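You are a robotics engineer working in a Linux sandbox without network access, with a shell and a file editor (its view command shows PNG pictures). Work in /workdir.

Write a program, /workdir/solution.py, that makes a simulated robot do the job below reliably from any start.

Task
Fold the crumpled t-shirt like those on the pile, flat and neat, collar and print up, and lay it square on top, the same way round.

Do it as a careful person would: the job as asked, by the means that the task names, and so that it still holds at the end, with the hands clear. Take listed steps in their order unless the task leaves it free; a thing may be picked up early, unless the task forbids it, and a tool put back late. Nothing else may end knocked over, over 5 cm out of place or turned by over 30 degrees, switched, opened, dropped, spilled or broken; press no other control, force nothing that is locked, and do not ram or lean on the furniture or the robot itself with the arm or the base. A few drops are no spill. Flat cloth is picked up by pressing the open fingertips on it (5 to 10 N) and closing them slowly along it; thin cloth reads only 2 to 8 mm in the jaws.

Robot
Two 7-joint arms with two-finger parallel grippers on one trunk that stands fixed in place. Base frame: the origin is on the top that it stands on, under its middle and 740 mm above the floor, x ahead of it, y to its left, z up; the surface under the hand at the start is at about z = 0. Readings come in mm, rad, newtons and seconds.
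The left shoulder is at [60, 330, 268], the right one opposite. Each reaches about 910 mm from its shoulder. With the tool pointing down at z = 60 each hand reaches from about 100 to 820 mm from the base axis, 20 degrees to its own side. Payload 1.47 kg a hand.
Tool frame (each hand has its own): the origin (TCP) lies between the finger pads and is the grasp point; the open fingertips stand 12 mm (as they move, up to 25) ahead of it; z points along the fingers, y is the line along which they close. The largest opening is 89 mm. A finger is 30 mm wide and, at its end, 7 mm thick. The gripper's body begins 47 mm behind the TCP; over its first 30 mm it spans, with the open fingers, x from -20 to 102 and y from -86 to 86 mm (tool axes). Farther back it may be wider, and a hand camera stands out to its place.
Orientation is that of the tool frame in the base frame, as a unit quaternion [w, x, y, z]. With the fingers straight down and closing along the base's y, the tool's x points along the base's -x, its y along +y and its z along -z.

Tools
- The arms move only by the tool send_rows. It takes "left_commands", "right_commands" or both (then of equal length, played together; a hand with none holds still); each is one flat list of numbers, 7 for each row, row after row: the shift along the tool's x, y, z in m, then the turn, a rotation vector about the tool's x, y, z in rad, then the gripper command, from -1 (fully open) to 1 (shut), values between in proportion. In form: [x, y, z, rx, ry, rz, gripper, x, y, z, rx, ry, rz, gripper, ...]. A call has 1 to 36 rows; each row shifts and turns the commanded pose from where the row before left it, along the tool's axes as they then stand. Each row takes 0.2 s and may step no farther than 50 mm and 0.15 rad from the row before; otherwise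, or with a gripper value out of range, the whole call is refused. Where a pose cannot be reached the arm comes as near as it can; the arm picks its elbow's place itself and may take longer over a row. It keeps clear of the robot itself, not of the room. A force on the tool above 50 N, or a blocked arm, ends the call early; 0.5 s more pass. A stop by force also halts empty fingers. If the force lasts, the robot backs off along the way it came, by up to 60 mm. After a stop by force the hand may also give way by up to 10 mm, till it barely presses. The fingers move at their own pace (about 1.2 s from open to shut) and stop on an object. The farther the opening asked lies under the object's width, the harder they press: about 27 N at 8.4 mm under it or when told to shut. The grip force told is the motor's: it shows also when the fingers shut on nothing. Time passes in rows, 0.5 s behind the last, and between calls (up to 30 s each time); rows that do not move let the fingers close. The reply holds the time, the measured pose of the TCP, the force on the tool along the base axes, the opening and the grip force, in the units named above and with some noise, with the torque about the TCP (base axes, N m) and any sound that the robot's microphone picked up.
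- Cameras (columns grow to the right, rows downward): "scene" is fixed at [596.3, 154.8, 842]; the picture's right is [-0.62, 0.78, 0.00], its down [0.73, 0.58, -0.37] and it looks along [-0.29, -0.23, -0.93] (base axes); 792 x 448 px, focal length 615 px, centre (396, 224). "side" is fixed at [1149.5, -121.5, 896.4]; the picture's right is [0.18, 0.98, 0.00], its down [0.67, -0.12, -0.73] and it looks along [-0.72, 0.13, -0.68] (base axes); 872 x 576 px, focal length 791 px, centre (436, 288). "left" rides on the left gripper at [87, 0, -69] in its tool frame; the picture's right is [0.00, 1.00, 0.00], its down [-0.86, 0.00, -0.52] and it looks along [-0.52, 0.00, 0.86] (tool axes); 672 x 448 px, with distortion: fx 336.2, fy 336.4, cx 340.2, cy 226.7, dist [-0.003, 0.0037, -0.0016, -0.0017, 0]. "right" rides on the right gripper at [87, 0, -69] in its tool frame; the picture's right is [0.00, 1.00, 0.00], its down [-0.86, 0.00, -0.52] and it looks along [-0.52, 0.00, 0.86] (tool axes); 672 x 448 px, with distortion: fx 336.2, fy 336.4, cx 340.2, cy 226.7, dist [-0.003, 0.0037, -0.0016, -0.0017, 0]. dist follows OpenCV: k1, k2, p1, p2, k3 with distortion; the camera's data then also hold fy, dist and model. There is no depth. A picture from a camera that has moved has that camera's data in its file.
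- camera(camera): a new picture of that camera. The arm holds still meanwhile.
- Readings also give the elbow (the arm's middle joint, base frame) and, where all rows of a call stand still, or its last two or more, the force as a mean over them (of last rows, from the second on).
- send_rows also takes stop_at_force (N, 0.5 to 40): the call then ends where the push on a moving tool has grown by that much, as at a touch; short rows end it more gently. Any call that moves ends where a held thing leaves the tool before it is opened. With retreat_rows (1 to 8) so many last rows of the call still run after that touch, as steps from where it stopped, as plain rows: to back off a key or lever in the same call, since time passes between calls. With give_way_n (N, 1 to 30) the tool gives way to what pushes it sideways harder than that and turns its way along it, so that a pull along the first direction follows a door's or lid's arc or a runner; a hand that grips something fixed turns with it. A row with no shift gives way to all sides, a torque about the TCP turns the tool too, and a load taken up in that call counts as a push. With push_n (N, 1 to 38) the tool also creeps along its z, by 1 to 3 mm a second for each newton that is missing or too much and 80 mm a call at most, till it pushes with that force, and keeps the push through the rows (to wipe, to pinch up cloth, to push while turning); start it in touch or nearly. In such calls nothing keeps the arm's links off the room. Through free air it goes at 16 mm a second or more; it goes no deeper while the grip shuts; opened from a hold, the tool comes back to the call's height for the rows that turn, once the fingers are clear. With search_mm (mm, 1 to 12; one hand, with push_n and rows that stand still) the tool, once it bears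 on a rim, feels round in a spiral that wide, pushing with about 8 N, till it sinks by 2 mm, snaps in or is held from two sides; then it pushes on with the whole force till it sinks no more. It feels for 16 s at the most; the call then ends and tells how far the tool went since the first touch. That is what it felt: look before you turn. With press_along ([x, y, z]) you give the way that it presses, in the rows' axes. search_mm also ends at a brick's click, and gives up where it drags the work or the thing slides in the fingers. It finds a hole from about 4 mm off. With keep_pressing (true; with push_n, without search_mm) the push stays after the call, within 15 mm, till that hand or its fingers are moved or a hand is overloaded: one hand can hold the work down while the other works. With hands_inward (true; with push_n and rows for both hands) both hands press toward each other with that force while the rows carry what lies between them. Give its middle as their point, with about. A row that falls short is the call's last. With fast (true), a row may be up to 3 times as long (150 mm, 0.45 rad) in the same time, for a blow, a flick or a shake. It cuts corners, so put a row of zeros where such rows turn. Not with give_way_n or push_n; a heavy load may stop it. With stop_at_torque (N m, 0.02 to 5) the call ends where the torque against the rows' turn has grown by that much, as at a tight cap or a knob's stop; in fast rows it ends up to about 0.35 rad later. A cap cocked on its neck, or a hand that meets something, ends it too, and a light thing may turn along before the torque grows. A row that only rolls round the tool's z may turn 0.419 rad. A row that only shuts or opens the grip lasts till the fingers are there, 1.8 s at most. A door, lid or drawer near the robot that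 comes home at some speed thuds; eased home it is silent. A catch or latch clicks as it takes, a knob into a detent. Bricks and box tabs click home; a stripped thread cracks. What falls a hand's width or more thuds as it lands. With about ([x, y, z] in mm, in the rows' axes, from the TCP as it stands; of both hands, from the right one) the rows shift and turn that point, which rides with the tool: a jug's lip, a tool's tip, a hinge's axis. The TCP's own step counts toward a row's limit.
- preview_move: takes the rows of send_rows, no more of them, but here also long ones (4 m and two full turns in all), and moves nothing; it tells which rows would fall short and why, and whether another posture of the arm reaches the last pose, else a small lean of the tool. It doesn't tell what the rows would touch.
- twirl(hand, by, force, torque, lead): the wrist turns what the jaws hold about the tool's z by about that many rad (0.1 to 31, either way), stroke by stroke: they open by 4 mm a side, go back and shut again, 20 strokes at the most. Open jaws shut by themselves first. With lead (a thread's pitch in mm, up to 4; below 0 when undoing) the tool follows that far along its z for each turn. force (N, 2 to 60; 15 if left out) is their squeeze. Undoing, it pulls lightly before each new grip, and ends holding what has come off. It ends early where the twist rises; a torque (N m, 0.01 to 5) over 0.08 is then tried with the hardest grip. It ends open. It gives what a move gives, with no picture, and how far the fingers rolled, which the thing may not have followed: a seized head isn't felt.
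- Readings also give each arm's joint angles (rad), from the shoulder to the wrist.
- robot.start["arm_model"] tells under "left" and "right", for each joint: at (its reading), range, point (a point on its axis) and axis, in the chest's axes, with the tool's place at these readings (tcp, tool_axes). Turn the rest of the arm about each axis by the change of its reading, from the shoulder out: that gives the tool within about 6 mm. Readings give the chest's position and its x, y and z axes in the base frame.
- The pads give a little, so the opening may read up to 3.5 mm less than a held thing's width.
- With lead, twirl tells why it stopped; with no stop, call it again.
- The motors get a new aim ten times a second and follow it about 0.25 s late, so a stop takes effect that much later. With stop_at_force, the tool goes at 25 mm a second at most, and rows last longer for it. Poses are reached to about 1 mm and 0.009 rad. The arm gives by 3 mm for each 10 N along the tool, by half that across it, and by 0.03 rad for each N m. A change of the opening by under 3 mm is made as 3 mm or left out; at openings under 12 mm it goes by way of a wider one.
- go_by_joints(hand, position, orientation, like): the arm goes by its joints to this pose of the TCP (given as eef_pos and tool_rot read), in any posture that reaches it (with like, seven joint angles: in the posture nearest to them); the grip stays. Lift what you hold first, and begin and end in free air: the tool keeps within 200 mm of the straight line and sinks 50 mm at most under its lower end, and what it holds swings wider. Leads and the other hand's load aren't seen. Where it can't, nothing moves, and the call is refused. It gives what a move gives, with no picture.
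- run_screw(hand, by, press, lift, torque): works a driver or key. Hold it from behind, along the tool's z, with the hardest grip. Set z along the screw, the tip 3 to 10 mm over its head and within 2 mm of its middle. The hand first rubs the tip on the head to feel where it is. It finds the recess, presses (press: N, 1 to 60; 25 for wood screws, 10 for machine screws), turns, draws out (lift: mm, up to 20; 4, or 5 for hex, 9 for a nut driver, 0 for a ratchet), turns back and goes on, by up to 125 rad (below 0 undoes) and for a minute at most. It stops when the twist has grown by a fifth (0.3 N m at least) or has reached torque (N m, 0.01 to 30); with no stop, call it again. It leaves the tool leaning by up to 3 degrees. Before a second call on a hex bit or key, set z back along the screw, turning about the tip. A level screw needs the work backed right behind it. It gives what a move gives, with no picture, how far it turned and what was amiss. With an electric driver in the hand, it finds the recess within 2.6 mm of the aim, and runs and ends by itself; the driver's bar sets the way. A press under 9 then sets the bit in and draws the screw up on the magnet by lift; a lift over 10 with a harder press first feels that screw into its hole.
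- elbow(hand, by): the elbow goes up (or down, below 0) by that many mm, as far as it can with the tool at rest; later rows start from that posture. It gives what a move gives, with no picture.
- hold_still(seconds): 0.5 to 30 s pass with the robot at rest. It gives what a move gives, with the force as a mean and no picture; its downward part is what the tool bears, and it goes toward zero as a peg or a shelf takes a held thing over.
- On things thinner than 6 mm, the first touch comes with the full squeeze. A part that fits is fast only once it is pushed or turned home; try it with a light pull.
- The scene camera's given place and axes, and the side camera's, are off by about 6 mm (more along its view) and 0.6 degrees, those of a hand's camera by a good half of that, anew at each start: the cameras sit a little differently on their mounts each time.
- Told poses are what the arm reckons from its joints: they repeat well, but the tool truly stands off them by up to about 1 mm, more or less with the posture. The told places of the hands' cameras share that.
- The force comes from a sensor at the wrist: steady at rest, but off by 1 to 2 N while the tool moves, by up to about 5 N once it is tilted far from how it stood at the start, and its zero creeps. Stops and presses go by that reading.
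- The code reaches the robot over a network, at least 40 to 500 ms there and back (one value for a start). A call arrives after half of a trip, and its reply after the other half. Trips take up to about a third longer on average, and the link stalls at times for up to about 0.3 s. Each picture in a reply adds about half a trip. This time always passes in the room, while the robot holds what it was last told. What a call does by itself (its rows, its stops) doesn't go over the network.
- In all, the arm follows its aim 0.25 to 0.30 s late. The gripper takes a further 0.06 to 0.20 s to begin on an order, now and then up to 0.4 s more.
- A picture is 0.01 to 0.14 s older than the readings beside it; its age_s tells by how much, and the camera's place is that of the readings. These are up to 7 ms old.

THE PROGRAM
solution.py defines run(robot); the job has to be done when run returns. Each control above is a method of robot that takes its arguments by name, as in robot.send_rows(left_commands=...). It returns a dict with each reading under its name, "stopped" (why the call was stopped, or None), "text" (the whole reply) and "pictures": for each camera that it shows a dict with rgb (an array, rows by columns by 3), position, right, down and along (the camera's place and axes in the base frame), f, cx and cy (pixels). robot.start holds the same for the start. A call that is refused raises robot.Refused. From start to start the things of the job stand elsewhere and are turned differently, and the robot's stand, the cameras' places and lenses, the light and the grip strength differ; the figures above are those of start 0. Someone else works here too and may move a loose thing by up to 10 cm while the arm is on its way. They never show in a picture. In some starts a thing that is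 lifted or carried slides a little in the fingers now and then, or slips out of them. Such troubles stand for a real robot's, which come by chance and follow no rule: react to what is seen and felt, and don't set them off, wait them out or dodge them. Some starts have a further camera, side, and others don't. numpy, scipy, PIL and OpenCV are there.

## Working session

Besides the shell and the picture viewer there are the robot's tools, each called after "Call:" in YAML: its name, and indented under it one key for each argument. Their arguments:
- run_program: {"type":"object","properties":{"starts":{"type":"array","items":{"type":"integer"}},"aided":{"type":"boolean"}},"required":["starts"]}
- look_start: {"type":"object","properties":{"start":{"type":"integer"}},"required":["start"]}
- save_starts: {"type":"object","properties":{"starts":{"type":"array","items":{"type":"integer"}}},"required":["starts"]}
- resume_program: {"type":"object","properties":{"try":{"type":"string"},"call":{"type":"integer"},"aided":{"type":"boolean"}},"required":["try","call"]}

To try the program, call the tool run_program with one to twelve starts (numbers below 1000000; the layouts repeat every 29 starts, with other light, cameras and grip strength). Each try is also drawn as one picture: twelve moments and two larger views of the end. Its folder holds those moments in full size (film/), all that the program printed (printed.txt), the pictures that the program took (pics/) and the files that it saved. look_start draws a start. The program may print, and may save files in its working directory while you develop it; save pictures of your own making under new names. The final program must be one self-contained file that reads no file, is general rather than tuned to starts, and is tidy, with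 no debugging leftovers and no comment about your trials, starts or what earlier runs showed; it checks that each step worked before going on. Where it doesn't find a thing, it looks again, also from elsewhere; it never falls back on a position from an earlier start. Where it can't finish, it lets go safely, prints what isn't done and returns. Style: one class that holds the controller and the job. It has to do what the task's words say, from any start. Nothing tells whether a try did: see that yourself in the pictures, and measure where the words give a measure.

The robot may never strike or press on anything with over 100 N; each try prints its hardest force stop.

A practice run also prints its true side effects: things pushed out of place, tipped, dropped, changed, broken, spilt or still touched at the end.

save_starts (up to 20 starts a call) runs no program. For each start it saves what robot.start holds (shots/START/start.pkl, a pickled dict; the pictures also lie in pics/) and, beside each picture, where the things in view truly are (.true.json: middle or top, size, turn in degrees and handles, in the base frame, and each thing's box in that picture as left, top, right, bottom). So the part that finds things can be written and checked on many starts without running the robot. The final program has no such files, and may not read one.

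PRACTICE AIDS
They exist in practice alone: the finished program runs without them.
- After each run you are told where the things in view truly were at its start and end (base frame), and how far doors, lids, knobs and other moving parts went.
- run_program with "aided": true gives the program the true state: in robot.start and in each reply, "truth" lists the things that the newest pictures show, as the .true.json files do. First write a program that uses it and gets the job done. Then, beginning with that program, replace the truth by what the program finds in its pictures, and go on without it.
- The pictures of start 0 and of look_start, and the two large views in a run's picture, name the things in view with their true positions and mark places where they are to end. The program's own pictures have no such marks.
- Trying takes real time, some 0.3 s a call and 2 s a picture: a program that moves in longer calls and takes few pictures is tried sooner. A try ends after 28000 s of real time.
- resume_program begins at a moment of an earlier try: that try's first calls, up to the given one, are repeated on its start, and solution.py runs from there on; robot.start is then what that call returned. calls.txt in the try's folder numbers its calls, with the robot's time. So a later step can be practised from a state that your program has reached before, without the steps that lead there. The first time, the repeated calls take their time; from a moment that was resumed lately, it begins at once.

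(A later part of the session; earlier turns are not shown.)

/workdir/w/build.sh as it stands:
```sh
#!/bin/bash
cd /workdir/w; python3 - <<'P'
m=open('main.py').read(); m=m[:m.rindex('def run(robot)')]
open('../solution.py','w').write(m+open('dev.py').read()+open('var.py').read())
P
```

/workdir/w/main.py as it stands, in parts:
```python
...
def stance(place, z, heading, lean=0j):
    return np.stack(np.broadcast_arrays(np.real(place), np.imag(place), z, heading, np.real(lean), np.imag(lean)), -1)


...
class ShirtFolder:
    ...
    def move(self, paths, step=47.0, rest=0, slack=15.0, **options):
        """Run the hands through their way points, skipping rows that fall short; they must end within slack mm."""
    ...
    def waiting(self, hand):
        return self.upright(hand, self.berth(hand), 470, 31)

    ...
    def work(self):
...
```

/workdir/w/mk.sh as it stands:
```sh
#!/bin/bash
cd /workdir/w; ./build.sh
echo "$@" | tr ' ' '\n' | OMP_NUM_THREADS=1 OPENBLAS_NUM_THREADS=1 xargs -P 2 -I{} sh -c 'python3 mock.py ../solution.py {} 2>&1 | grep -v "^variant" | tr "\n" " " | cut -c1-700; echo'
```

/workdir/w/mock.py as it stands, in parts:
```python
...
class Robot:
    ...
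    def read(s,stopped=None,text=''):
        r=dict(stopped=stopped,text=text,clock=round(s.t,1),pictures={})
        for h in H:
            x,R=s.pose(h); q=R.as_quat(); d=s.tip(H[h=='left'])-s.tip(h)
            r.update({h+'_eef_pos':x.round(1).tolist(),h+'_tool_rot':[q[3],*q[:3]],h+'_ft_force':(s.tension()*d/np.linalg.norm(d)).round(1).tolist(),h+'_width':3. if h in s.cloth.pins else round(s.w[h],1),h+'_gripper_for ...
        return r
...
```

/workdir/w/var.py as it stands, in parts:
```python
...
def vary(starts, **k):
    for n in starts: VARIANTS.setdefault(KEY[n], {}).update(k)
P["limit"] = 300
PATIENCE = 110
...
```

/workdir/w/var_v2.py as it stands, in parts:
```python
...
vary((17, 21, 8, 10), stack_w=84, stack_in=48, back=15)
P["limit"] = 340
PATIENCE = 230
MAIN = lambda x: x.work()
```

```bash
cd /workdir/w; sed -n 420,720p main.py
```

```text
            count = len(radii) - 8 * (h == hand)
            for u, v, depth, radius in zip(*self.project(picture, centres[0, :count]), radii):
                if depth > 1.2 * radius:
                    cv2.circle(robot, (int(u), int(v)), int(1.3 * radius * picture["f"] / depth), 1, -1)
        clear = (hidden == 0) & (cloth | (robot == 0))
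        layers = dict(clear=clear, cloth=2.0 * cloth - 1, orange=(red - blue > 0.12) & cloth, pale=red)
        return dict(picture, **{name: layer.astype(np.float32) for name, layer in layers.items()})

    def view(self, hands=HANDS):
        self.views = [self.study(h, self.call("camera", camera=h)["pictures"][h]) for h in hands]

    def look(self, place, hands=HANDS, z=435.0):
        """Aim the cameras of free hands at a place and take pictures."""
        back = np.arange(100.0, 460.0, 30.0)
        states = {h: np.tile(self.state(h), (len(back), 1)) for h in HANDS}
        for h in hands:
            aim = place + (150j if h == "left" else -150j) * (len(hands) - 1) - flat(self.shoulder[h])
            out = np.clip(abs(aim) - back, 260, 620)
            lean = 31 + np.degrees(np.arctan2(abs(aim) - 100 - out, z + 125))
            states[h] = self.reachable(h, self.upright(h, flat(self.shoulder[h]) + out * unit(azimuth(aim)), z, lean))
            self.grip[h] = OPEN
        k = np.argmax(np.minimum(self.clearance(states["left"], states["right"]), 70))
        self.move({h: [states[h][k]] for h in hands}, rest=1, slack=200)
        for h in hands:
            if self.wound(h) or norm(self.tip(h) - states[h][k, :3]) > 40:
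                self.unwind(h)
                self.move({h: [states[h][k]]}, rest=1, slack=200)
        self.view(hands)

    def sample(self, view, layer, places, z):
        u, v, _ = self.project(view, solid(places, z))
        return ndimage.map_coordinates(view[layer], [v, u], order=1)

    def shade(self, layer, places, z):
        """A layer's value at these places, as a mean over the pictures that show them."""
        weights = [self.sample(view, "clear", places, z) for view in self.views]
        total = sum(w * self.sample(view, layer, places, z) for w, view in zip(weights, self.views))
        return total / np.maximum(sum(weights), 0.5)

    def cloth(self, places, height=6.0, floor=0.0, pile=False):
        """1 where cloth of this height lies, -1 where none does, and 0 where the pictures don't tell.

        The pile has the shirt's colour, so unless pile is set, what is seen against it doesn't count."""
        total, weight = 0.0, 0.0
        for view in self.views:
            value = np.minimum(*(self.sample(view, "cloth", places, floor + z) for z in (0, height)))
            known = self.sample(view, "clear", places, floor + height / 2)
            if not pile:
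                eye = view["position"]
                above = places + (flat(eye) - places) * PILE_TOP / eye[2]
                known *= (np.maximum(self.on_pile(places), self.on_pile(above)) < -12) | (value < 0)
                known *= local(self.brink, places).real < 0
            total, weight = total + value * known, weight + known
        return total / np.maximum(weight, 0.5)

    def edge(self, frame, start, way, guess, band=8.0, **options):
        """How far the cloth reaches from a local place along a local way; where that is hidden, about the guess."""
        line = patch(0, guess + 170, -band, band, 2.0)
        total = np.cumsum(self.cloth(world(frame, start + way * line), **options).mean(1))
        before_gap = np.cumsum(np.maximum.accumulate(total) - total > 4) == 0
        level = line[before_gap & (total > total[before_gap].max() - 0.6), 0].real + 1
        return float(level.mean() if np.ptp(level) < 16 else np.clip(guess, level[0], level[-1]))

    def border(self, frame, start, way, guess, offsets, **options):
        """Fit a line to an edge: its distance from start, the turn that squares the frame with it, its roughness."""
        ends = [self.edge(frame, start + 1j * way * offset, way, guess, **options) for offset in offsets]
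        slope, distance = np.polyfit(offsets, ends, 1)
        return distance, unit(-np.degrees(np.arctan(slope))), np.abs(ends - distance - slope * np.array(offsets)).max()

    def outline(self, near, radius, **options):
        """The places that the largest piece of cloth around here covers."""
        places = near + patch(-radius, radius, -radius, radius, 3.0)
        labels, count = ndimage.label(ndimage.binary_opening(self.cloth(places, **options) > 0.3, np.ones((3, 3))))
        if not count:
            raise RuntimeError("the shirt is not in sight")
        return places[labels == 1 + np.argmax(np.bincount(labels.ravel())[1:])]

    @staticmethod
    def extreme(points, way):
        """The point that lies farthest along way."""
        reach = (points * abs(way) / way).real
        tips = points[reach > reach.max() - 7]
        return tips[np.argmin(abs(tips - tips.mean()))]

    def end(self, points, way):
        """Where to pinch the piece of cloth that reaches farthest along way, and the azimuth from its tip inward."""
        tip = self.extreme(points, way)
        inward = azimuth(points[abs(points - tip) < 45].mean() - tip)
        return tip + P["inset"] * unit(inward), inward

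    def prints(self, near, radius, z):
        """The frames of the prints that are seen around a place, the nearest first."""
        places = near + patch(-radius - 110, radius + 110, -radius - 110, radius + 110, 2.5)
        orange = self.shade("orange", places, z)
        labels, count = ndimage.label(ndimage.binary_dilation(orange > 0.3, iterations=5))
        frames = []
        for label in range(1, count + 1):
            points, weights = places[labels == label], orange[labels == label]
            centre = np.average(points, weights=weights)
            across = unit(azimuth(np.average((points - centre) ** 2, weights=weights)) / 2)
            ends = np.percentile(((points[weights > 0.3] - centre) / across).real, [1, 99])
            text = patch(18, 46, -60, 60, 4.0)
            sides = [self.shade("pale", centre + way * text, z).mean() for way in (1j * across, -1j * across)]
            if ends[1] - ends[0] > 125 and abs(sides[0] - sides[1]) > 0.08 and abs(centre - near) < radius:
                frames.append((centre + across * ends.mean(), 1j * across * np.sign(sides[0] - sides[1])))
        return sorted(frames, key=lambda frame: abs(frame[0] - near))

    def on_pile(self, places, frame=None):
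        """How far these places are inside the pile's outline."""
        inner = local(frame or self.pile, places) - PILE_MIDDLE
        return np.minimum(PILE_LENGTH / 2 - abs(inner.real), PILE_WIDTH / 2 - abs(inner.imag))

    def find_pile(self, near, radius):
        """Find the print that has the outline of a folded shirt around it. Tells whether there was one."""
        inner = PILE_MIDDLE + patch(-150, 130, -115, 115, 10.0)
        outer = PILE_MIDDLE + np.r_[patch(-120, 120, -170, 170, 20.0)[:, [0, -1]].ravel(), patch(-210, -210, -120, 120, 20.0)[0]]
        for frame in self.prints(near, radius, PILE_TOP):
            inside, outside = (self.cloth(world(frame, part), 0, PILE_TOP, True) for part in (inner, outer))
            if (inside < -0.5).mean() < 0.03 and (inside > 0.5).mean() > 0.5 and (outside < -0.5).mean() > 0.25:
                self.pile = frame
                return True
        return False

    def find_brink(self):
        """The table's far edge: the sharpest step from pale to dark beyond the pile's fold edge."""
        line = patch(100, 480, -900, 900, 4.0)[:, ::6]
        best = []
        for way in -self.pile[1] * unit(np.arange(-30, 31)):
            places = self.pile[0] + way * line
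            pale, clear = self.shade("pale", places, 0), self.shade("clear", places, 0) > 0.9
            table = (self.cloth(places, pile=True) < 0) & clear
            step = np.clip(pale[:-4] - pale[4:], -0.2, 0.2) * table[:-4] * table[4:]
            score = ndimage.uniform_filter1d(step.sum(1), 3)
            best.append((score.max(), self.pile[0] + way * line[score.argmax() + 2, 0].real, way))
        score, *self.brink = max(best, key=lambda found: found[0])
        if score < 2:
            raise RuntimeError("the table's edge is not in sight")

    # ------------------------------------------------------------------ choosing where to work

    def trespass(self, places):
        """How far these places are off the free part of the table."""
        posts = [(0j, 45)] + [(flat(self.shoulder[h]), 63) for h in HANDS]
        depth = local(self.brink, places).real
        back = min(local(self.brink, post).real for post, _ in posts) - 60
        aside = np.minimum(abs(np.imag(places)) - 440, 400 - np.real(places))
        return np.max([self.on_pile(places), depth, back - depth, aside] + [r - abs(places - post) for post, r in posts], 0)

    def crowding(self, places, weight, bay=None):
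        """How bad it is for cloth to lie at these places. Far over the table's edge it must never lie."""
        depth = np.maximum(self.trespass(places), self.on_pile(places, bay))
        return weight * (excess(depth + 35) + 0.02 * excess(depth + 130)) + 0.3 * excess(local(self.brink, places).real - 30)

    def effort(self, places, z):
        """How awkward it is for the hands to be at these places; a hand that has none waits in its berth."""
        cost, arms = 0.0, []
        for h in HANDS:
            base = flat(self.shoulder[h])
            place = np.asarray(places.get(h, self.berth(h)))
            arms.append(base + (place - base)[..., None] * np.linspace(0.3, 1, 5))
            if h in places:
                reach = abs(place - base)
                nearest = np.interp(z, (100, 450, 620, 720), (225, 150, 150, 290))
                cost = cost + excess(reach - 690) + excess(nearest - reach) + excess(150 - abs(arms[-1]).min(-1))
                cost = cost + 0.2 * (z < 200) * excess(local(self.brink, place).real + 60) + excess(100 + 0.12 * z - place.real)
                cost = cost + excess(np.minimum(abs(place.imag) - 420, 430 - place.real)) * (z < 200)
        return cost + excess(210 - abs(arms[0][..., None] - arms[1][..., None, :]).min((-1, -2)))

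    def plan(self, cloth, moments, then, bay=None):
        """The cost and the frame of the best site for a drape.

        cloth: (local place, weight) of what is to lie on the free table. moments: (hands' local places, z) on the
        way. then: the hands' local places for the next pinch. bay: where the pile is to stand by then."""
        def cost(frame):
            def at(places):
                return {h: world(frame, place) for h, place in places.items()}
            room = sum(self.crowding(world(frame, place), weight, bay) for place, weight in cloth)
            way = sum(self.effort(at(places), z) for places, z in moments) / len(moments)
            return room + 2 * way + self.effort(at(then), 0) + 0.005 * abs(frame[0] - here)

        here = self.pair()[0]
        origins, ways = patch(60, 780, -420, 420, 30.0), unit(np.arange(0, 360, 10))
        for _ in range(2):
            origins, ways = (grid.ravel() for grid in np.meshgrid(origins, ways))
            costs = cost((origins, ways))
            frame = origins[costs.argmin()], ways[costs.argmin()]
            origins, ways = frame[0] + patch(-30, 30, -30, 30, 6.0), frame[1] * unit(np.arange(-10, 11, 2))
        return costs.min(), frame

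    def nook(self, hand, wish, z, busy=None):
        """The state in which a hand is at ease over the table near the wish, and clear of where the other is busy."""
        places = wish + patch(-300, 300, -300, 300, 15.0).ravel()
        cost = 0.1 * abs(places - wish) + self.crowding(places, 0.1) + 0.3 * excess(local(self.brink, places).real + 90)
        cost += excess(200 - abs((places + flat(self.tip(hand))) / 2 - flat(self.shoulder[hand])))
        if busy is None:
            cost += self.effort({hand: places}, z)
        else:
            cost += self.effort({hand: places, other(hand): busy}, z) + excess(340 - abs(places - busy))
        return self.upright(hand, places[cost.argmin()], z)

    @staticmethod
    def moments(holds, way, path):
        """The hands' local places and heights along a path of (offset along way from the holds, z)."""
        return [({h: place + way * offset for h, place in holds.items()}, z) for offset, z in path]

    @staticmethod
    def drape_path(hang, drag, floor=0.0):
        """The path on which hanging cloth of this length comes to lie straight behind the hands."""
        return [(-hang - drag - 10, floor + hang + 35), (30 - 0.6 * (hang + drag), floor + 0.6 * hang), (-35, floor + 70)]

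    # ------------------------------------------------------------------ draping

    def hoist(self, z, shift=0j):
        middle, angle, span = self.pair()
        self.carry([(middle + shift, angle, span, z, 0j)], slack=60)

    def landing(self, places, floor, back, splay):
        """The heights and the lean with which the hands set their holds down, pointing back along the cloth if they can."""
        leans = back * P["back"] * np.array([1, 0.7, 0.35, 0])
        cost, states, heights = -2 * abs(leans), [], []
        for h, place, aside in zip(HANDS, places, splay):
            z = max(floor, PILE_TOP * (self.on_pile(place) > -40))
            states.append(self.reachable(h, stance(place, z, self.state(h)[3], leans + aside)))
            heights.append(z + P["low"] + self.depth(states[-1], 34))
            cost += 3 * self.strain(h, states[-1]) + heights[-1]
        k = np.argmin(cost + 2 * np.maximum(40 - self.gap(*states), 0))
        return np.array(heights)[:, k], leans[k]

    def drape(self, frame, holds, way, path, span, floor=None, step=40.0, gaze=0.0):
        """Bring the hanging shirt over the start of the path and run along it.

        With a floor, the holds are set down on it. With gaze, the hands end tilted so far back along the cloth."""
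        middle, line = (holds["left"] + holds["right"]) / 2, holds["left"] - holds["right"]
        angle = 90 + wrap(azimuth(frame[1] * line) - 90)
        ways = [(world(frame, middle + way * offset), angle, span, z, 0j) for offset, z in path]
        here, facing, _ = self.pair()
        self.carry([(here + (ways[0][0] - here) * 0.25, facing + (angle - facing) * 0.25, span, path[0][1], 0j), ways[0]], rest=2, slack=60)
        ways[-1] = (*ways[-1][:4], -frame[1] * way * gaze)
        if floor is not None:
            z, lean = self.landing([world(frame, holds[h]) for h in HANDS], floor, -frame[1] * way, self.splay(angle, span))
            ways[-1] = (*ways[-1][:2], (span + abs(line)) / 2, np.maximum(ways[-1][3], z + 20), lean)
            ways.append((world(frame, middle), angle, abs(line), z, lean))
        self.carry(ways[1:], step=step, slack=60)

    # ------------------------------------------------------------------ the job

    def survey(self):
        """Find the pile and the table's edge."""
        for h in HANDS:
            self.unwind(h)
        self.view()
        for elsewhere in (None, 450 + 400j, 650 + 100j, 500 - 350j):
            if elsewhere is not None:
                self.look(elsewhere, z=520)
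            if self.find_pile(450 + 0j, 750):
                self.find_brink()
                places = patch(300, 440, -100, 100, 10.0)
                self.middle = places.flat[np.argmin(self.trespass(places) + 0.3 * abs(places - 400))]
                return
        raise RuntimeError("the pile is not in sight")

    def take_lobe(self):
        """Pinch the lobe that sticks out farthest from the lying shirt, and tell with which hand."""
        places = patch(0, 900, -700, 700, 4.0)
        for elsewhere in (None, 420, 420 - 250j, 420 + 250j):
            if elsewhere is not None:
                self.look(elsewhere)
            inside = ndimage.distance_transform_edt(self.cloth(places, 40) > 0.3)
            if inside.max() > 8:
                break
        else:
            raise RuntimeError("the shirt is not in sight")
        middle = places.flat[inside.argmax()]
        self.look(middle)
        hand, place, ridge = self.lobe(self.outline(middle, 360, height=12))
        self.move({other(hand): [self.waiting(other(hand))]}, slack=80)
        self.pinch({hand: place}, ridge, thickness=20)
        return hand

    def lobe(self, points):
        """The hand, the place and the ridge for the point that is farthest from the cloth's broad parts."""
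        cells = np.round([(points.real - points.real.min()) / 3, (points.imag - points.imag.min()) / 3]).astype(int) + 1
        mask = np.zeros(cells.max(1) + 2, bool)
        mask[tuple(cells)] = True
        inside = 3 * ndimage.distance_transform_edt(ndimage.binary_fill_holes(mask))
        out, nearest = ndimage.distance_transform_edt(inside < min(45, inside.max()), return_indices=True)
        efforts = np.array([self.effort({h: points}, 0) + 15 * (h == "left") for h in HANDS])
        k = np.argmax(3 * out[tuple(cells)] - 0.5 * efforts.min(0) - 0.3 * excess(self.trespass(points) + 15))
        way = flat(cells[:, k] - nearest[:, cells[0, k], cells[1, k]])
        return (HANDS[efforts[:, k].argmin()], *self.end(points[abs(points - points[k]) < 75], way or 1))

    def take_end(self, free, near, way):
        """Pinch the end that trails along way, with the hand that holds the shirt out of the way."""
        holder = other(free)
        for moved in (False, True):
            self.look(near, [free], 370)
            near, ridge = self.end(self.outline(near, 300), way)
            if moved or abs(near - flat(self.tip(holder))) > 230:
                break
            self.move({holder: [self.nook(holder, near - 340 * way, 140, near)]}, slack=200)
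        self.pinch({free: near}, ridge)
```

```bash
cd /workdir/w; sed -n 720,1010p main.py
```

```text
        self.pinch({free: near}, ridge)

    def take_lowest(self, holder):
        """Let the shirt hang from one hand, trail its lowest tip on the table and take that with the other."""
        free = other(holder)
        path = self.moments({holder: 0j}, 1, [(-30, 800), (180, 590), (400, 350)])
        cloth = [(place + side, weight) for place, weight in ((-30, 1), (70, 1), (180, 0.3), (330, 0.05)) for side in (80j, -80j)]
        _, frame = self.plan(cloth, path, {holder: 400, free: 20})
        here = self.state(holder)
        way = [self.upright(holder, world(frame, places[holder]), z) for places, z in path]
        self.move({free: [self.waiting(free)],
                   holder: [stance(flat(here), max(here[2], z), here[3]) for z in (60, 380)] + way[:1]}, rest=3, slack=60)
        self.move({holder: way[1:]}, slack=60)
        self.take_end(free, world(frame, 60), -frame[1])

    def spread(self):
        """Raise both holds, draw them apart and tell how far they go."""
        half = 0.5j * np.clip(norm(self.tip("left") - self.tip("right")) - 20, 250, 560)
        self.move({h: [self.state(h) * [1, 1, 0, 1, 0, 0] + stance(0j, max(self.tip(h)[2], 180), 0),
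                       self.upright(h, self.middle + side, 560)] for h, side in zip(HANDS, (half, -half))}, slack=60)
        return self.stretch(730, 3.0)

    def take_sleeve(self, free, span):
        """Drape the sleeve that hangs below a diagonal hold, and take it with the hand that had the hem's corner."""
        hang = 435 if span > 590 else 540
        path = [(-70, hang + 70), (170, hang - 170)]
        sites = []
        for side in (0.5j, -0.5j):
            holds = {"left": side * span, "right": -side * span}
            tip = 0.4 * holds[free]
            cloth = [(tip + 20 + 50j, 1), (tip + 20 - 50j, 1), (tip - 80, 1), (-tip, 0.05), (-210 + tip, 0.1), (-210 - tip, 0.1)]
            sites.append((*self.plan(cloth, self.moments(holds, -1, path), {free: tip, other(free): -200 - 1.5 * tip}), holds, tip))
        _, frame, holds, tip = min(sites, key=lambda site: site[0])
        self.drape(frame, holds, -1, path, span - 12)
        tip = world(frame, tip)
        self.move({h: [self.nook(h, world(frame, 0.6 * place - 220), 120, None if h == free else tip)]
                   for h, place in holds.items()}, slack=80)
        self.release([free], opening=60)
        self.take_end(free, tip, frame[1])

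    def hem_corners(self, frame, reach=420.0):
        """The tips of the cloth to either side of a frame that points outward from the hem, as local places."""
        points = local(frame, self.outline(frame[0], reach))
        return [self.extreme(points, 1 + side) for side in (1j, -1j)]

    def flat_hem(self, frame):
        """The frame on the hem that lies straight about here, pointing outward, and its corners in it."""
        left, right = self.hem_corners(frame)
        turn, half = unit(azimuth(left - right) - 90), abs(left - right) / 2
        hem = world(frame, (left + right) / 2), frame[1] * turn
        distance, _, rough = self.border(hem, -70, 1, 70, np.linspace(-150, 150, 7))
        if not SIDE - 35 < half < SIDE + 25 or abs(azimuth(turn)) > 35 or abs(distance - 85) > 25 or rough > 16:
            raise RuntimeError("the hem doesn't lie flat")
        return hem, (1j * half, -1j * half)

    def take_corners(self, hem, corners, order):
        """Pinch the side seams just inside the corners of the hem; order tells which hand takes which."""
        places = {}
        for h, corner, side in zip(order, corners, (1j, -1j)):
            start = corner - P["hem_in"] - 60 * side
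            places[h] = world(hem, start + side * (min(self.edge(hem, start, side, 60), 85) - P["hem_side"]))
        self.pinch(places, azimuth(hem[1]) + 90)

    def take_hem(self, span):
        """Drape the hem of the shirt that hangs from its sleeves, and if it lies flat, take both its corners."""
        path = [(-60, 575), (180, 335)]
        cloth = [(place, weight) for side in (1j, -1j) for place, weight in (
            (10 + SIDE * side, 1), (-30 + SIDE * side, 1), (-90 + SIDE * side, 0.2), (0, 0.5), (-230 + 150 * side, 0.03), (-300, 0.02))]
        sites = []
        for side in (1j, -1j):
            holds = {"left": side * span / 2, "right": -side * span / 2}
            then = {"left": side * 210 - 30, "right": -side * 210 - 30}
            sites.append((*self.plan(cloth, self.moments(holds, -1, path), then), holds))
        _, frame, holds = min(sites, key=lambda site: site[0])
        self.drape(frame, holds, -1, path, span - 12)
        self.move({h: [self.nook(h, world(frame, 0.5 * place - 245), 120)] for h, place in holds.items()}, slack=80)
        self.release(HANDS, opening=60)
        self.look(world(frame, -40))
        self.take_corners(*self.flat_hem(frame), HANDS if holds["left"].imag > 0 else HANDS[::-1])

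    def open_out(self):
        """Go from tip to tip until the hands hold the two corners of the hem.

        Below a sleeve hangs the far corner of the hem, below these two the other sleeve, and below both sleeves the
        hem. How far the hands can be drawn apart tells which two tips they hold."""
        holder = next((h for h in HANDS if self.holds(h)), None) or self.take_lobe()
        self.take_lowest(holder)
        for count in range(4):
            span = self.spread()
            if span < 570:
                holder = other(holder)
            elif span < 655 + 15 * count:
                return self.take_hem(span)
            self.take_sleeve(other(holder), span)
        raise RuntimeError("the sleeves don't come to hand")

    def change_hands(self):
        """Set the corners of the hem down one behind the other, and take each with the other hand."""
        path = [(-250, 690), (-230, 270), (-30, 70)]
        cloth = [(line + side, weight) for line, weight in ((30, 1), (-60, 0.3)) for side in (190j, -190j)] + [(-250, 0.03)]
        sites = []
        for side in (180j, -180j):
            holds = {"left": side, "right": -side}
            sites.append((*self.plan(cloth, self.moments(holds, 1, path + [(0, 20)]), {"left": -side, "right": side}), holds))
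        _, frame, holds = min(sites, key=lambda site: site[0])
        self.drape(frame, holds, 1, path, 360, floor=0)
        self.release(HANDS, 25 * frame[1])
        self.look(frame[0])
        corners = self.hem_corners(frame, 300)
        if max(abs(corner - 20 - side) for corner, side in zip(corners, (195j, -195j))) > 80:
            raise RuntimeError("the corners of the hem don't lie where they were set down")
        self.take_corners(frame, corners, HANDS[::-1] if holds["left"].imag > 0 else HANDS)

    def share(self, frame, ends):
        """Give two local places to the hands, whichever way is easier."""
        return min((dict(zip(HANDS, order)) for order in (ends, ends[::-1])),
                   key=lambda holds: self.effort({h: world(frame, place) for h, place in holds.items()}, 0))

    def lay_out(self):
        """Lay the shirt out from its hem with the print up; the hem's end is let down in pleats."""
        hang, end = COLLAR - HEM - 25, FOLD - 50 - P["run"]
        path = [(end - COLLAR + 5, hang + 35), (end + 25, hang - 200), (end + 125, hang - 295), (end + 230, hang - 400)]
        holds = {"left": end + 215j, "right": end - 215j}
        cloth = [(place, weight) for side in (1j, -1j) for place, weight in (
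            (SHOULDER + 150 * side, 0.02), (50 + 270 * side, 0.02), (20 + 90 * side, 0.3), (FOLD + 80 * side, 0.5),
            (FOLD + SIDE * side, 1), (end + SIDE * side, 0.3))]
        _, frame = self.plan(cloth, self.moments(holds, -1, path + [(0, 30)]), {"left": FOLD + 210j, "right": FOLD - 210j})
        for changed in (False, True):
            span = self.spread()
            if not 360 < span < 510:
                raise RuntimeError("the hands don't hold the hem")
            self.drape(frame, holds, -1, path[:-1], span - 10, gaze=48)
            self.view()
            prints = [found for found in self.prints(frame[0], 190, 6) if abs(found[0] - self.pile[0]) > 60]
            if prints or changed:
                break
            self.change_hands()
        if not prints or abs(azimuth(prints[0][1] / frame[1])) > 25:
            raise RuntimeError("the shirt doesn't come to lie with its print up")
        self.carry([(world(frame, end - offset), self.pair()[1], span - 15, z, 0j) for offset, z in (path[-1], (0, 32))], slack=60)
        self.release(HANDS, opening=50)
        self.shirt = frame

    def find_shirt(self, z):
        """Look for the print where the shirt was laid, and from elsewhere if it isn't there."""
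        for aside in (0, -120):
            self.look(world(self.shirt, 20) + aside)
            self.find_pile(self.pile[0], 130)
            frames = [frame for frame in self.prints(self.shirt[0], 160, z) if abs(frame[0] - self.pile[0]) > 150]
            if frames:
                return frames[0]
        raise RuntimeError("the print is not in sight")

    def halve(self):
        """Pinch both side seams at the fold, and drape the shirt with the hem half under the chest."""
        frame = self.find_shirt(6)
        frame = frame[0], unit(azimuth(frame[1] + self.shirt[1]))
        widths = [min(self.edge(frame, P["halve_a"] - 40 * k, side, SIDE, band=12) + 10 * k for k in (0, 1)) for side in (1j, -1j)]
        if not 400 < sum(widths) < 520:
            raise RuntimeError("the shirt doesn't lie flat")
        ends = self.share(frame, [P["halve_a"] + side * (width - 18) for side, width in zip((1j, -1j), widths)])
        lip = P["halve_w"] / 2
        holds = {h: FOLD + lip + 220j * np.sign(place.imag) for h, place in ends.items()}
        path = self.drape_path(COLLAR - FOLD - lip, 30)
        crease = {"left": SHOULDER - P["tuck_in"] + 1j * CREASE, "right": FOLD + 18 + 1j * CREASE}
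        cloth = [(crease["left"], 1), (40 + 1j * CREASE, 1), (crease["right"], 1), (FOLD + 1j * SIDE, 0.2), (50 + 300j, 0.02),
                 (COLLAR, 0.05), (40, 0.3), (FOLD, 0.3), (FOLD - 1j * CREASE, 0.05), (FOLD - 200j, 0.02), (SHOULDER - 1j * CREASE, 0.02),
                 (50 - 230j, 0.005)]
        _, site = self.plan(cloth, self.moments(holds, -1, path + [(0, 20)]), crease, self.bay())
        self.pinch({h: world(frame, place) for h, place in ends.items()}, azimuth(frame[1]) + 90,
                   {h: world(site, place) for h, place in holds.items()}, opening=P["halve_w"])
        self.hoist(200)
        self.drape(site, holds, -1, path, self.stretch(510, P["halve_pull"]) - 5, floor=0)
        self.release(HANDS, -25 * site[1])
        self.shirt = site

    def bay(self):
        """Where the pile has to stand for the right hand to reach across it: as little toward that hand as will do."""
        shifts = 1j * np.arange(0.0, 400.0, 5.0)
        farthest = complex(FOLD + 18, P["centre"] - CREASE - 10 - P["over"])
        reach = abs(world(self.pile, shifts + farthest) - flat(self.shoulder["right"]))
        return world(self.pile, shifts[np.argmax(reach < P["reach"])]), self.pile[1]

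    def beside(self, frame, side, gap):
        """The state in which the left hand stands on the table this far from a side of the pile."""
        out = frame[1] * side
        place = world(frame, PILE_MIDDLE + side * (PILE_WIDTH / 2 + 18 + gap))
        state = self.reachable("left", stance(place, 10, azimuth(out)))
        lean, z = flat(state[0, 4:]), self.depth(state, self.grip["left"])[0] + (5 if self.grip["left"] < OPEN else -5)
        return stance(place + 0.5 * out * max((lean / out).real, 0), z, azimuth(out), lean)

    def shove(self, goal):
        """Slide the pile sideways toward this frame with the left hand's fingertips.

        Both tips have to meet the lowest shirt. Open, they keep the pile from turning; a hand that has to lean
        holds them together instead, and goes only a part of the way."""
        side = -1j * np.sign(local(self.pile, goal[0]).imag)
        self.grip["left"] = OPEN
        lean = norm(self.beside(self.pile, side, 25)[4:])
        if lean > 5:
            self.grip["left"], way = 16, goal[0] - self.pile[0]
            goal = self.pile[0] + way * min(1, (40 + 4.5 * lean) / abs(way)), goal[1]
        start, end, clear = self.beside(self.pile, side, 25), self.beside(goal, side, 0), self.beside(goal, side, 25)
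        self.move({"left": [start + stance(0j, rise, 0) for rise in (160, 62)], "right": [self.waiting("right")]}, slack=40)
        self.move({"left": [start]}, stop_at_force=8)
        if self.tip("left")[2] > start[2] + 7:
            raise RuntimeError("the fingers don't get down beside the pile")
        self.move({"left": [end]}, step=25)
        self.pile = goal
        self.move({"left": [clear, clear + stance(0j, 130, 0)]}, slack=40)

    def draw_pile(self):
        """Slide the pile as far toward the right hand as that needs to reach across it."""
        for _ in range(4):
            self.look(world(self.pile, PILE_MIDDLE), ["left"])
            if not self.find_pile(self.pile[0], 160):
                self.survey()
            if abs(self.bay()[0] - self.pile[0]) < 16:
                return
            self.home = self.home or self.pile
            self.shove(self.bay())
        raise RuntimeError("the pile doesn't come within reach")

    def return_pile(self):
        """Slide the pile back to where it stood."""
        if self.home:
            self.shove(self.home)
            self.home = None

    def squared(self, frame):
        """The print's frame squared with the fold edge, and where that edge lies in it."""
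        distance, turn, _ = self.border(frame, 0j, -1, -FOLD, np.linspace(-170, 130, 9), height=10)
        if abs(azimuth(turn)) > 12 or abs(distance + FOLD) > 35:
            raise RuntimeError("the fold doesn't lie square under the print")
        return (frame[0], frame[1] * turn), -distance

    def tuck(self):
        """Hang the halved shirt from one crease, lay its other side on the pile first and the rest back over that."""
        frame, fold = self.squared(self.find_shirt(10))
        lip = P["tuck_w"] / 2 - 3
        hang, turn_z = SLEEVE + P["tuck_b"] - lip, P["turn_z"]
        far = lip - 2 * CREASE - 4
        path = [(offset, z + PILE_TOP) for offset, z in (
            (far + hang - turn_z + 25, hang + 35), (far + 85 - P["over"], turn_z + 95), (far - P["over"], turn_z + 20),
            (far + 25 - P["over"], turn_z), (far + 45, turn_z - 35), (-35, 70))]
        shoulder = min(self.edge(frame, 1j * CREASE, 1, SHOULDER, height=10), SHOULDER + 10, 2 * fold - HEM + 5)
        ends = {"left": complex(shoulder - P["tuck_in"], P["tuck_b"]), "right": complex(fold + 18, P["tuck_b"])}
        holds = {h: end - 1j * (lip + 4) for h, end in ends.items()}
        site = world(self.pile, complex(PILE_MIDDLE - (fold + COLLAR - 12) / 2, P["centre"])), self.pile[1]
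        self.pinch({h: world(frame, end) for h, end in ends.items()}, azimuth(frame[1]),
                   {h: world(site, place) for h, place in holds.items()}, opening=P["tuck_w"], force=P["tuck_f"], thickness=12)
        self.hoist(200, -70j * frame[1])
        span = self.stretch(abs(ends["left"] - ends["right"]) * 1.1, P["tuck_pull"]) - 4
        self.drape(site, holds, 1j, path, span, floor=PILE_TOP + 8, step=30)
        self.release(HANDS, 1j * P["sweep"] * site[1])

    def inspect(self):
        self.look(world(self.pile, PILE_MIDDLE))

    def recover(self):
        """Get both arms free and into a good posture; one hand may keep its hold."""
        held = [h for h in HANDS if self.holds(h)][:1]
        free = [h for h in HANDS if h not in held]
        steps = [lambda: self.fingers(free, [60]),
                 lambda: self.move({h: [self.state(h) + stance(side, max(200 - self.tip(h)[2], 0), 0)] for h, side in zip(HANDS, (50j, -50j))}),
                 lambda: self.move({h: [self.waiting(h)] for h in free}),
                 lambda: [self.unwind(h) for h in HANDS if self.wound(h)],
                 lambda: held or self.look(self.middle)]
        for step in steps:
            try:
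                step()
            except RuntimeError as trouble:
                print("While getting clear:", trouble)

    def work(self):
        self.survey()
        while self.now["clock"] < PATIENCE:
            try:
                for step in (self.draw_pile, self.open_out, self.lay_out, self.halve, self.draw_pile, self.tuck, self.inspect,
                             self.return_pile)[1 - P["early"]:]:
                    step()
                return
            except RuntimeError as trouble:
                print("Starting over:", trouble)
                self.recover()


def run(robot):
    ShirtFolder(robot).work()
```

```bash
cd /workdir/w; cat dev.py; cat ../dev/layouts.json | head -c 3000
```

```text
# ======================= development wrapper =======================
import time, traceback, functools, os
MOCK = "MOCK" in os.environ


def R(x):
    if isinstance(x, dict): return {k[0] if k in HANDS else k: R(v) for k, v in x.items()}
    if isinstance(x, (list, tuple)): return [R(v) for v in x]
    if isinstance(x, np.ndarray): return R(x.tolist())
    if isinstance(x, complex): return f"{azimuth(x):.1f}deg" if abs(abs(x) - 1) < 1e-6 else (round(x.real), round(x.imag))
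    if isinstance(x, float): return round(float(x), 1)
    return x


class Dev(ShirtFolder):
    def __init__(self, robot):
        super().__init__(robot)
        self.file, self.t0, self.calls, self.stage, self.top = open("log.txt", "a"), time.time(), 0, "", None
        self.has_side = "side" in robot.start["pictures"] or getattr(robot, "has_side", False)

    def log(self, *a):
        print(f"[{self.calls}] t={self.now['clock']:.0f} w={time.time()-self.t0:.0f}", *a, file=self.file, flush=True)

    def call(self, name, **kw):
        if self.now["clock"] > P.get("limit", 1e9): raise TimeoutError("dev limit")
        try:
            reply = super().call(name, **kw)
        finally:
            self.calls += 1
        if name != "camera":
            self.log("    ", name[:4], (reply["stopped"] or "")[:70], *[f"|{h[0]} {np.round(self.state(h)).astype(int).tolist()} w={self.width(h)} F={reply[h+'_ft_force']} q={np.round(reply[h+'_joint angles'],1).tolist()}" for h in HANDS])
            for line in reply.get("text", "").split("\n"):
                if any(k in line for k in ("reach", "sound", "short", "slip")): self.log("    !", line[:300])
        for t in reply.get("truth", []):
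            if "folded" in t["name"] and name == "camera" and self.stage in ("draw_pile", "return_pile", "inspect", "test"):
                self.log("   pile", {k: v for k, v in t.items() if k not in ("box",)})
            if "work" in t["name"] and name == "camera":
                self.log("   truth", np.round(t["own_corners"]).astype(int).tolist(), np.round(t["neck"]).astype(int).tolist(), {k: v for k, v in t.items() if k not in ("own_corners", "neck", "name", "box")})
        return reply

    def snap(self, tag):
        if self.has_side and not MOCK and P.get("snaps", True):
            try: self.call("camera", camera="side"); self.log("SIDE", self.stage, tag)
            except RuntimeError: self.has_side = False

    def view(self, hands=HANDS):
        super().view(hands)
        G = patch(-50, 1000, -650, 750, 2.0)[::-1, ::-1]
        top, best = np.zeros(G.shape + (3,), np.float32), np.full(G.shape, 1e9)
        z = {"draw_pile": 40, "test": 40, "inspect": 55}.get(self.stage, 6)
        for h, v in zip(hands, self.views):
            u, w, _ = self.project(v, solid(G, z)); u, w = u.astype("f"), w.astype("f")
            rgb = cv2.remap(v["rgb"].astype("f") / self.white[h], u, w, cv2.INTER_LINEAR)
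            d = abs(G - flat(v["position"])) + 1e4 * (cv2.remap(v["clear"], u, w, cv2.INTER_NEAREST) < 0.5) + 1e5 * (rgb.max(2) == 0)
            rgb[d > 1e4] *= 0.6
            top[d < best], best = rgb[d < best], np.minimum(d, best)
        self.top = np.clip(np.maximum(top[..., ::-1], 0) ** 0.8 * 235, 0, 255).astype(np.uint8).copy()
        self.name = f"v{self.calls:03d}_{self.stage}.jpg"
        if self.pile: self.line(world(self.pile, PILE_MIDDLE + np.array([180 + 140j, 180 - 140j, -180 - 140j, -180 + 140j, 180 + 140j])), (0, 200, 0))
        if self.brink: self.line(world(self.brink, np.array([-1500j, 1500j])), (0, 200, 200))
        self.mark([])

    @staticmethod
    def px(p): return int(round((750 - p.imag) / 2)), int(round((1000 - p.real) / 2))

    def line(self, pts, colour):
        for a, b in zip(pts[:-1], pts[1:]): cv2.line(self.top, self.px(a), self.px(b), colour, 1)

    def mark(self, points, colour=(0, 0, 255)):
        if self.top is not None:
            for p in points: cv2.circle(self.top, self.px(p), 2, colour, -1)
            cv2.imwrite(self.name, self.top, [cv2.IMWRITE_JPEG_QUALITY, 92])

    def pinch(self, places, *a, **k):
        self.log("PINCH", R(places), R(a), R(k)); self.mark(places.values())
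        super().pinch(places, *a, **k)
        if MOCK: self.log("   HELD", {h: np.round(self.robot.cloth.uv[p[0]]).astype(int).tolist() for h, p in self.robot.cloth.pins.items()})

    def move(self, paths, *a, **k):
        t = self.tracks(paths, 47.0); gap = self.gap(*np.broadcast_arrays(*(t.get(h, self.state(h)[None]) for h in HANDS))).min()
        if gap < 20: self.log("GAP", round(gap))
        super().move(paths, *a, **k)

    def squared(self, frame, *a):
        try: result = super().squared(frame, *a)
        except RuntimeError as e:
            self.log("IGNORED", e); result = frame, FOLD
        self.log("   SQUARED", R(result))
        return result

    def carry(self, ways, **k):
        super().carry(ways, **k)
        if k.get("rest"): self.snap("hang")

    def release(self, hands, *a, **k):
        if self.stage in ("tuck", "stack"): self.snap("laid")
        super().release(hands, *a, **k)


def traced(name):
    def method(self, *a, **k):
        result = getattr(super(Dev, self), name)(*a, **k)
        self.log("  ", name.upper(), R(result))
        return result
    setattr(Dev, name, method)


def staged(name):
    def method(self, *a, **k):
        outer, self.stage = self.stage, name; self.log("=====", name)
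        if MOCK: self.robot.single = name not in ("tuck", "stack")
        try:
            result = getattr(ShirtFolder, name)(self, *a, **k)
        except RuntimeError as e:
            self.log("FAILED", e); self.snap("failed")
            raise
        if name == "change_hands": self.stage = outer
        if name in ("draw_pile", "return_pile"): self.snap("end")
        if name == "inspect": self.snap("end")
        return result
    setattr(Dev, name, method)


for _n in ("prints", "border", "end", "stretch", "find_pile", "hem_corners", "lobe", "nook", "bay"): traced(_n)
for _n in ("survey", "take_lobe", "take_lowest", "take_sleeve", "take_hem", "change_hands", "lay_out", "halve", "tuck", "draw_pile", "return_pile", "inspect", "recover"): staged(_n)
_plan = ShirtFolder.plan
def _logged_plan(self, *a):
    r = _plan(self, *a); self.log("   PLAN", R(r))
    import pickle
    self.__dict__.setdefault("plans", []).append((self.stage, a[3] if len(a) > 3 else self.pile, self.brink, *a[:2], [a[2]], r)); pickle.dump(self.plans, open("plans.pkl", "wb"))
    return r
Dev.plan = _logged_plan


def run(robot):
    x = Dev(robot)
    key = round(robot.start["pictures"]["scene"]["position"][0]) if "scene" in robot.start["pictures"] else 0
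    P.update(VARIANTS.get(key, {}))
    x.log("variant", key, P)
    print("variant", VARIANTS.get(key, {}))
    try:
        MAIN(x)
    except Exception:
        x.log(traceback.format_exc()); print(traceback.format_exc())
    print("clock", x.now["clock"], "stage", x.stage)
{"0": {"ang": 0, "edge": 744.0, "pile": [494.0, 420.0], "yaw": 92.0, "heap": [550.0, 38.0]}, "1": {"ang": 45, "edge": 350.0, "pile": [483.0, 410.0], "yaw": 35.0, "heap": [224.0, 40.0]}, "2": {"ang": 45, "edge": 602.0, "pile": [717.0, 341.0], "yaw": 56.0, "heap": [558.0, -30.0]}, "3": {"ang": 45, "edge": 552.0, "pile": [699.0, 350.0], "yaw": 28.0, "heap": [491.0, 13.0]}, "4": {"ang": 45, "edge": 494.0, "pile": [600.0, 359.0], "yaw": 49.0, "heap": [417.0, -45.0]}, "5": {"ang": 45, "edge": 546.0, "pile": [603.0, 247.0], "yaw": 42.0, "heap": [479.0, -3.0]}, "6": {"ang": 45, "edge": 450.0, "pile": [628.0, 328.0], "yaw": 39.0, "heap": [401.0, 161.0]}, "7": {"ang": 45, "edge": 396.0, "pile": [573.0, 362.0], "yaw": 46.0, "heap": [309.0, 87.0]}, "8": {"ang": 45, "edge": 550.0, "pile": [637.0, 283.0], "yaw": 31.0, "heap": [414.0, -42.0]}, "9": {"ang": 45, "edge": 546.0, "pile": [740, 360], "yaw": 57, "heap": [482.0, 129.0]}, "10": {"ang": 45, "edge": 450.0, "pile": [578.0, 318.0], "yaw": 61.0, "heap": [337.0, 7.0]}, "11": {"ang": 45, "edge": 448.0, "pile": [674.0, 444.0], "yaw": 50.0, "heap": [490.0, 159.0]}, "12": {"ang": 45, "edge": 398.0, "pile": [560.0, 492.0], "yaw": 58.0, "heap": [372.0, 159.0]}, "13": {"ang": 0, "edge": 710.0, "pile": [414.0, 477.0], "yaw": 76.0, "heap": [485.0, 84.0]}, "14": {"ang": 45, "edge": 598.0, "pile": [668.0, 319.0], "yaw": 42.0, "heap": [474.0, -108.0]}, "15": {"ang": 45, "edge": 500.0, "pile": [674.0, 364.0], "yaw": 40.0, "heap": [439.0, 32.0]}, "16": {"ang": 45, "edge": 500.0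, "pile": [728, 356], "yaw": 44, "heap": [516.0, 56.0]}, "17": {"ang": 0, "edge": 746.0, "pile": [492.0, 332.0], "yaw": 94.0, "heap": [554.0, 35.0]}, "18": {"ang": 90, "edge": 446.0, "pile": [636.0, -207.0], "yaw": 7.0, "heap": [178.0, -164.0]}, "19": {"ang": 45, "edge": 446.0, "pile": [453.0, 282.0], "yaw": 45.0, "heap": [268.0, -35.0]}, "20": {"ang": 45, "edge": 394.0, "pile": [416.0, 274.0], "yaw": 48.0, "heap": [248.0, -7.0]}, "21": {"ang": 45, "edge": 598.0, "pile": [608.0, 197.0], "yaw": 54.0, "heap": [458.0, -142.0]}, "22": {"ang": 45, "edge": 448.0, "pile": [652.0, 377.0], "yaw": 52.0, "heap": [431.0, 83.0]}, "23": {"ang": 0, "edge": 752.0, "pile": [479.0, 420.0], "yaw": 77.0, "heap": [535.0, -49.0]}, "24": {"ang": 45, "edge": 596.0, "pile": [626.0, 220.0], "yaw": 45.0, "heap": [490.0, -72.0]}, "25": {"ang": 0, "edge": 758.0, "pile": [493.0, 323.0], "yaw": 81.0, "heap": [546.0, -119.0]}, "26": {"ang": 0, "edge": 746.0, "pile": [401.0, 357.0], "yaw": 82.0, "heap": [550.0, -45.0]}, "27": {"ang": 45, "edge": 548.0, "pile": [725, 379], "yaw": 64, "heap": [550.0, 91.0]}, "28": {"ang": 45, "edge": 596.0, "pile": [640, 315], "yaw": 40, "heap": [439.0, -20.0]}}
```

```bash
cd /workdir/w; python3 - <<'E'
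s=open('main.py').read()
old='''        self.move({"left": [start + stance(0j, rise, 0) for rise in (160, 62)], "right": [self.waiting("right")]}, slack=40)
'''
new='''        self.move({"left": [self.waiting("left"), start + stance(0j, 160, 0), start + stance(0j, 62, 0)][side == 1j:],
                   "right": [self.waiting("right")]}, slack=40)
'''
assert old in s
s=s.replace(old,new)
open('main.py','w').write(s)
v=open('var.py').read()
v=v[:v.index('P["limit"]')]+'''P["limit"] = 340
PATIENCE = 110
MAIN = lambda x: x.work()

vary([7, 10, 12, 5], early=1)
vary([14, 23, 2], over=10)
vary([17, 27], over=0)
'''
open('var.py','w').write(v)
E
seq 0 28 | OMP_NUM_THREADS=1 OPENBLAS_NUM_THREADS=1 xargs -P 2 -n 5 python3 kin_test.py | sort -s -n | cut -c1-260
```

```text
0 gaps [231, 40, 105, 31, 18] cost [8, 4] ([[-146, 0, 0], [34, -12, -8]], 34) [[381, 69, 60, 2, 0, 10], [665, 79, 62, 182, 2, 12]]  []
1 gaps [95, 209, 295, 126, 135] cost [237, 165] ([[40, 0, 0], [40, 0, 0]], 40) [[278, 420, 61, 125, -9, 3], [442, 186, 67, 125, 23, 16]]  []
2 gaps [257, 154, 180, 40, 62] cost [11, 4] ([[-166, 0, 0], [14, -8, -2]], 14) [[416, 119, 67, -34, 16, 23], [652, -41, 67, 146, 16, 23]]  []
3 gaps [252, 185, 226, 99, 135] cost [12, 3] ([[18, 0, 0], [18, 0, 0]], 18) [[408, 338, 66, 118, 17, 13], [542, 86, 68, 118, 25, 13]]  []
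4 gaps [261, 223, 261, 102, 130] cost [29, 8] ([[20, 0, 0], [20, 0, 0]], 20) [[340, 251, 67, 139, 15, 22], [555, 64, 67, 139, 18, 21]]  []
5 gaps [269, 179, 215, 99, 133] cost [27, 4] ([[18, 0, 0], [18, 0, 0]], 18) [[398, 232, 67, 132, 21, 19], [589, 20, 67, 132, 21, 19]]  []
6 gaps [188, 216, 287, 104, 131] cost [53, 17] ([[20, 0, 0], [20, 0, 0]], 20) [[373, 283, 67, 129, 16, 19], [552, 61, 68, 129, 22, 18]]  []
7 gaps [138, 206, 290, 104, 124] cost [105, 78] ([[22, 0, 0], [22, 0, 0]], 22) [[325, 286, 67, 136, 8, 22], [530, 88, 68, 136, 19, 20]]  []
8 gaps [272, 185, 224, 99, 136] cost [20, 3] ([[18, 0, 0], [18, 0, 0]], 18) [[416, 297, 67, 121, 22, 15], [563, 52, 68, 121, 24, 14]]  []
9 gaps [267, 157, 185, 42, 60] cost [12, 8] ([[-164, 0, 0], [16, -8, -2]], 16) [[423, 102, 67, -33, 15, 23], [662, -54, 67, 147, 15, 23]]  []
10 gaps [189, 217, 252, 50, 65] cost [73, 46] ([[-162, 0, 0], [18, 0, 0]], 18) [[353, 172, 67, -29, 14, 24], [603, 33, 67, 151, 14, 24]]  []
11 gaps [206, 223, 276, 54, 72] cost [19, 27] ([[-160, 0, 0], [20, 0, 0]], 20) [[341, 243, 67, -40, 17, 22], [560, 60, 67, 140, 18, 21]]  []
12 gaps [174, 208, 244, 55, 64] cost [54, 85] ([[-160, 0, 0], [20, 0, 0]], 20) [[272, 268, 69, -32, 3, 27], [514, 117, 67, 148, 15, 24]]  []
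13 gaps [231, 180, 223, 53, 65] cost [8, 1] ([[-168, 0, 0], [12, 0, 0]], 12) [[221, 224, 68, -14, 6, 28], [498, 155, 67, 166, 7, 27]]  []
14 gaps [267, 154, 180, 86, 134] cost [13, 2] ([[14, 0, 0], [14, -8, -2]], 14) [[390, 238, 67, 132, 21, 19], [581, 26, 67, 132, 21, 19]]  []
15 gaps [246, 223, 260, 102, 131] cost [17, 6] ([[20, 0, 0], [20, 0, 0]], 20) [[372, 275, 67, 130, 16, 19], [555, 56, 68, 130, 21, 18]]  []
16 gaps [240, 223, 259, 102, 132] cost [13, 7] ([[20, 0, 0], [20, 0, 0]], 20) [[398, 212, 67, 134, 20, 19], [596, 7, 67, 134, 20, 19]]  []
17   LOW return_pile shove return_pile 8 3 / 28 [[407, 36, 149, -11, 0, 0], [624, -15, 203, 152, 12, 3]]
17 gaps [213, 28, 99, 33, 8] cost [8, 4] ([[-148, 0, 0], [32, -13, -8]], 32) [[385, 67, 56, 4, 0, 0], [669, 87, 60, 184, 8, 6]]  []
18 gaps [272, 241, 175, 132] cost [20, 1] ([[34, 0, 0], [34, 0, 0]], 34) [[510, -96, 67, 97, 28, 3], [544, -379, 67, 97, 28, 3]]  []
19 gaps [256, 228, 262, 98] cost [126, 40] ([[20, 0, 0], [20, 0, 0]], 20) [[285, 291, 67, 135, -1, 23], [486, 90, 68, 135, 20, 20]]  []
20 gaps [248, 229, 264, 91] cost [323, 154] ([[22, 0, 0], [22, 0, 0]], 22) [[248, 275, 69, 138, -2, 27], [459, 84, 68, 138, 19, 21]]  []
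21 gaps [258, 154, 177, 40, 65] cost [27, 4] ([[-166, 0, 0], [14, -8, -2]], 14) [[408, 136, 67, -36, 16, 23], [639, -32, 67, 144, 16, 23]]  []
22 gaps [209, 225, 263, 53, 70] cost [40, 33] ([[-160, 0, 0], [20, 0, 0]], 20) [[360, 208, 67, -38, 17, 22], [585, 32, 67, 142, 17, 22]]  []
23 gaps [231, 169, 204, 47, 58] cost [7, 1] ([[-170, 0, 0], [10, 0, 0]], 10) [[292, 169, 67, -13, 6, 27], [570, 104, 67, 167, 6, 27]]  []
24 gaps [258, 154, 179, 86, 130] cost [22, 3] ([[14, 0, 0], [14, -8, -2]], 14) [[412, 184, 67, 132, 20, 20], [614, -18, 67, 135, 20, 20]]  []
25 gaps [219, 28, 97, 51, 48] cost [8, 3] ([[-146, 0, 0], [34, -12, -8]], 34) [[334, 123, 67, -9, 4, 28], [616, 79, 67, 171, 4, 28]]  []
26 gaps [219, 164, 203, 54, 58] cost [7, 1] ([[-166, 0, 0], [14, 0, 0]], 14) [[250, 184, 67, -8, 4, 28], [532, 145, 67, 172, 4, 28]]  []
27 gaps [231, 139, 165, 40, 50] cost [12, 12] ([[-166, 0, 0], [14, -8, -2]], 14) [[431, 63, 67, -26, 12, 25], [687, -62, 67, 154, 12, 25]]  []
28 gaps [267, 157, 184, 88, 134] cost [14, 2] ([[16, 0, 0], [16, -8, -2]], 16) [[384, 264, 67, 130, 20, 18], [567, 46, 67, 130, 21, 18]]  []
```

```bash
cd /workdir/w; python3 - <<'E'
s=open('main.py').read()
old='''        self.move({"left": [self.waiting("left"), start + stance(0j, 160, 0), start + stance(0j, 62, 0)][side == 1j:],
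                   "right": [self.waiting("right")]}, slack=40)
'''
new='''        self.move({"right": [self.waiting("right")]}, slack=80)
        self.move({"left": [start + stance(0j, rise, 0) for rise in (160, 62)]}, slack=40)
'''
assert old in s
s=s.replace(old,new)
open('main.py','w').write(s)
E
echo 0 17 25 2| OMP_NUM_THREADS=1 OPENBLAS_NUM_THREADS=1 xargs -P 2 -n 2 python3 kin_test.py | sort -s -n | cut -c1-260; ./mk.sh 0 7
```

```text
0 gaps [231, 40, 105, 31, 37] cost [8, 4] ([[-146, 0, 0], [34, -12, -8]], 34) [[381, 69, 60, 2, 0, 10], [665, 79, 62, 182, 2, 12]]  []
2 gaps [257, 154, 180, 40, 70] cost [11, 4] ([[-166, 0, 0], [14, -8, -2]], 14) [[416, 119, 67, -34, 16, 23], [652, -41, 67, 146, 16, 23]]  []
17 gaps [213, 28, 99, 33, 30] cost [8, 4] ([[-148, 0, 0], [32, -13, -8]], 32) [[385, 67, 56, 4, 0, 0], [669, 87, 60, 184, 8, 6]]  []
25 gaps [219, 28, 97, 51, 62] cost [8, 3] ([[-146, 0, 0], [34, -12, -8]], 34) [[334, 123, 67, -9, 4, 28], [616, 79, 67, 171, 4, 28]]  []
Starting over: the hem doesn't lie flat clock 119.8 stage recover == 7 t=120 u -529..-10 v -420..23 short [] 

Starting over: the hem doesn't lie flat Starting over: the hem doesn't lie flat clock 149.2 stage recover == 0 t=150 u -701..-98 v -169..221 short [] 
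```

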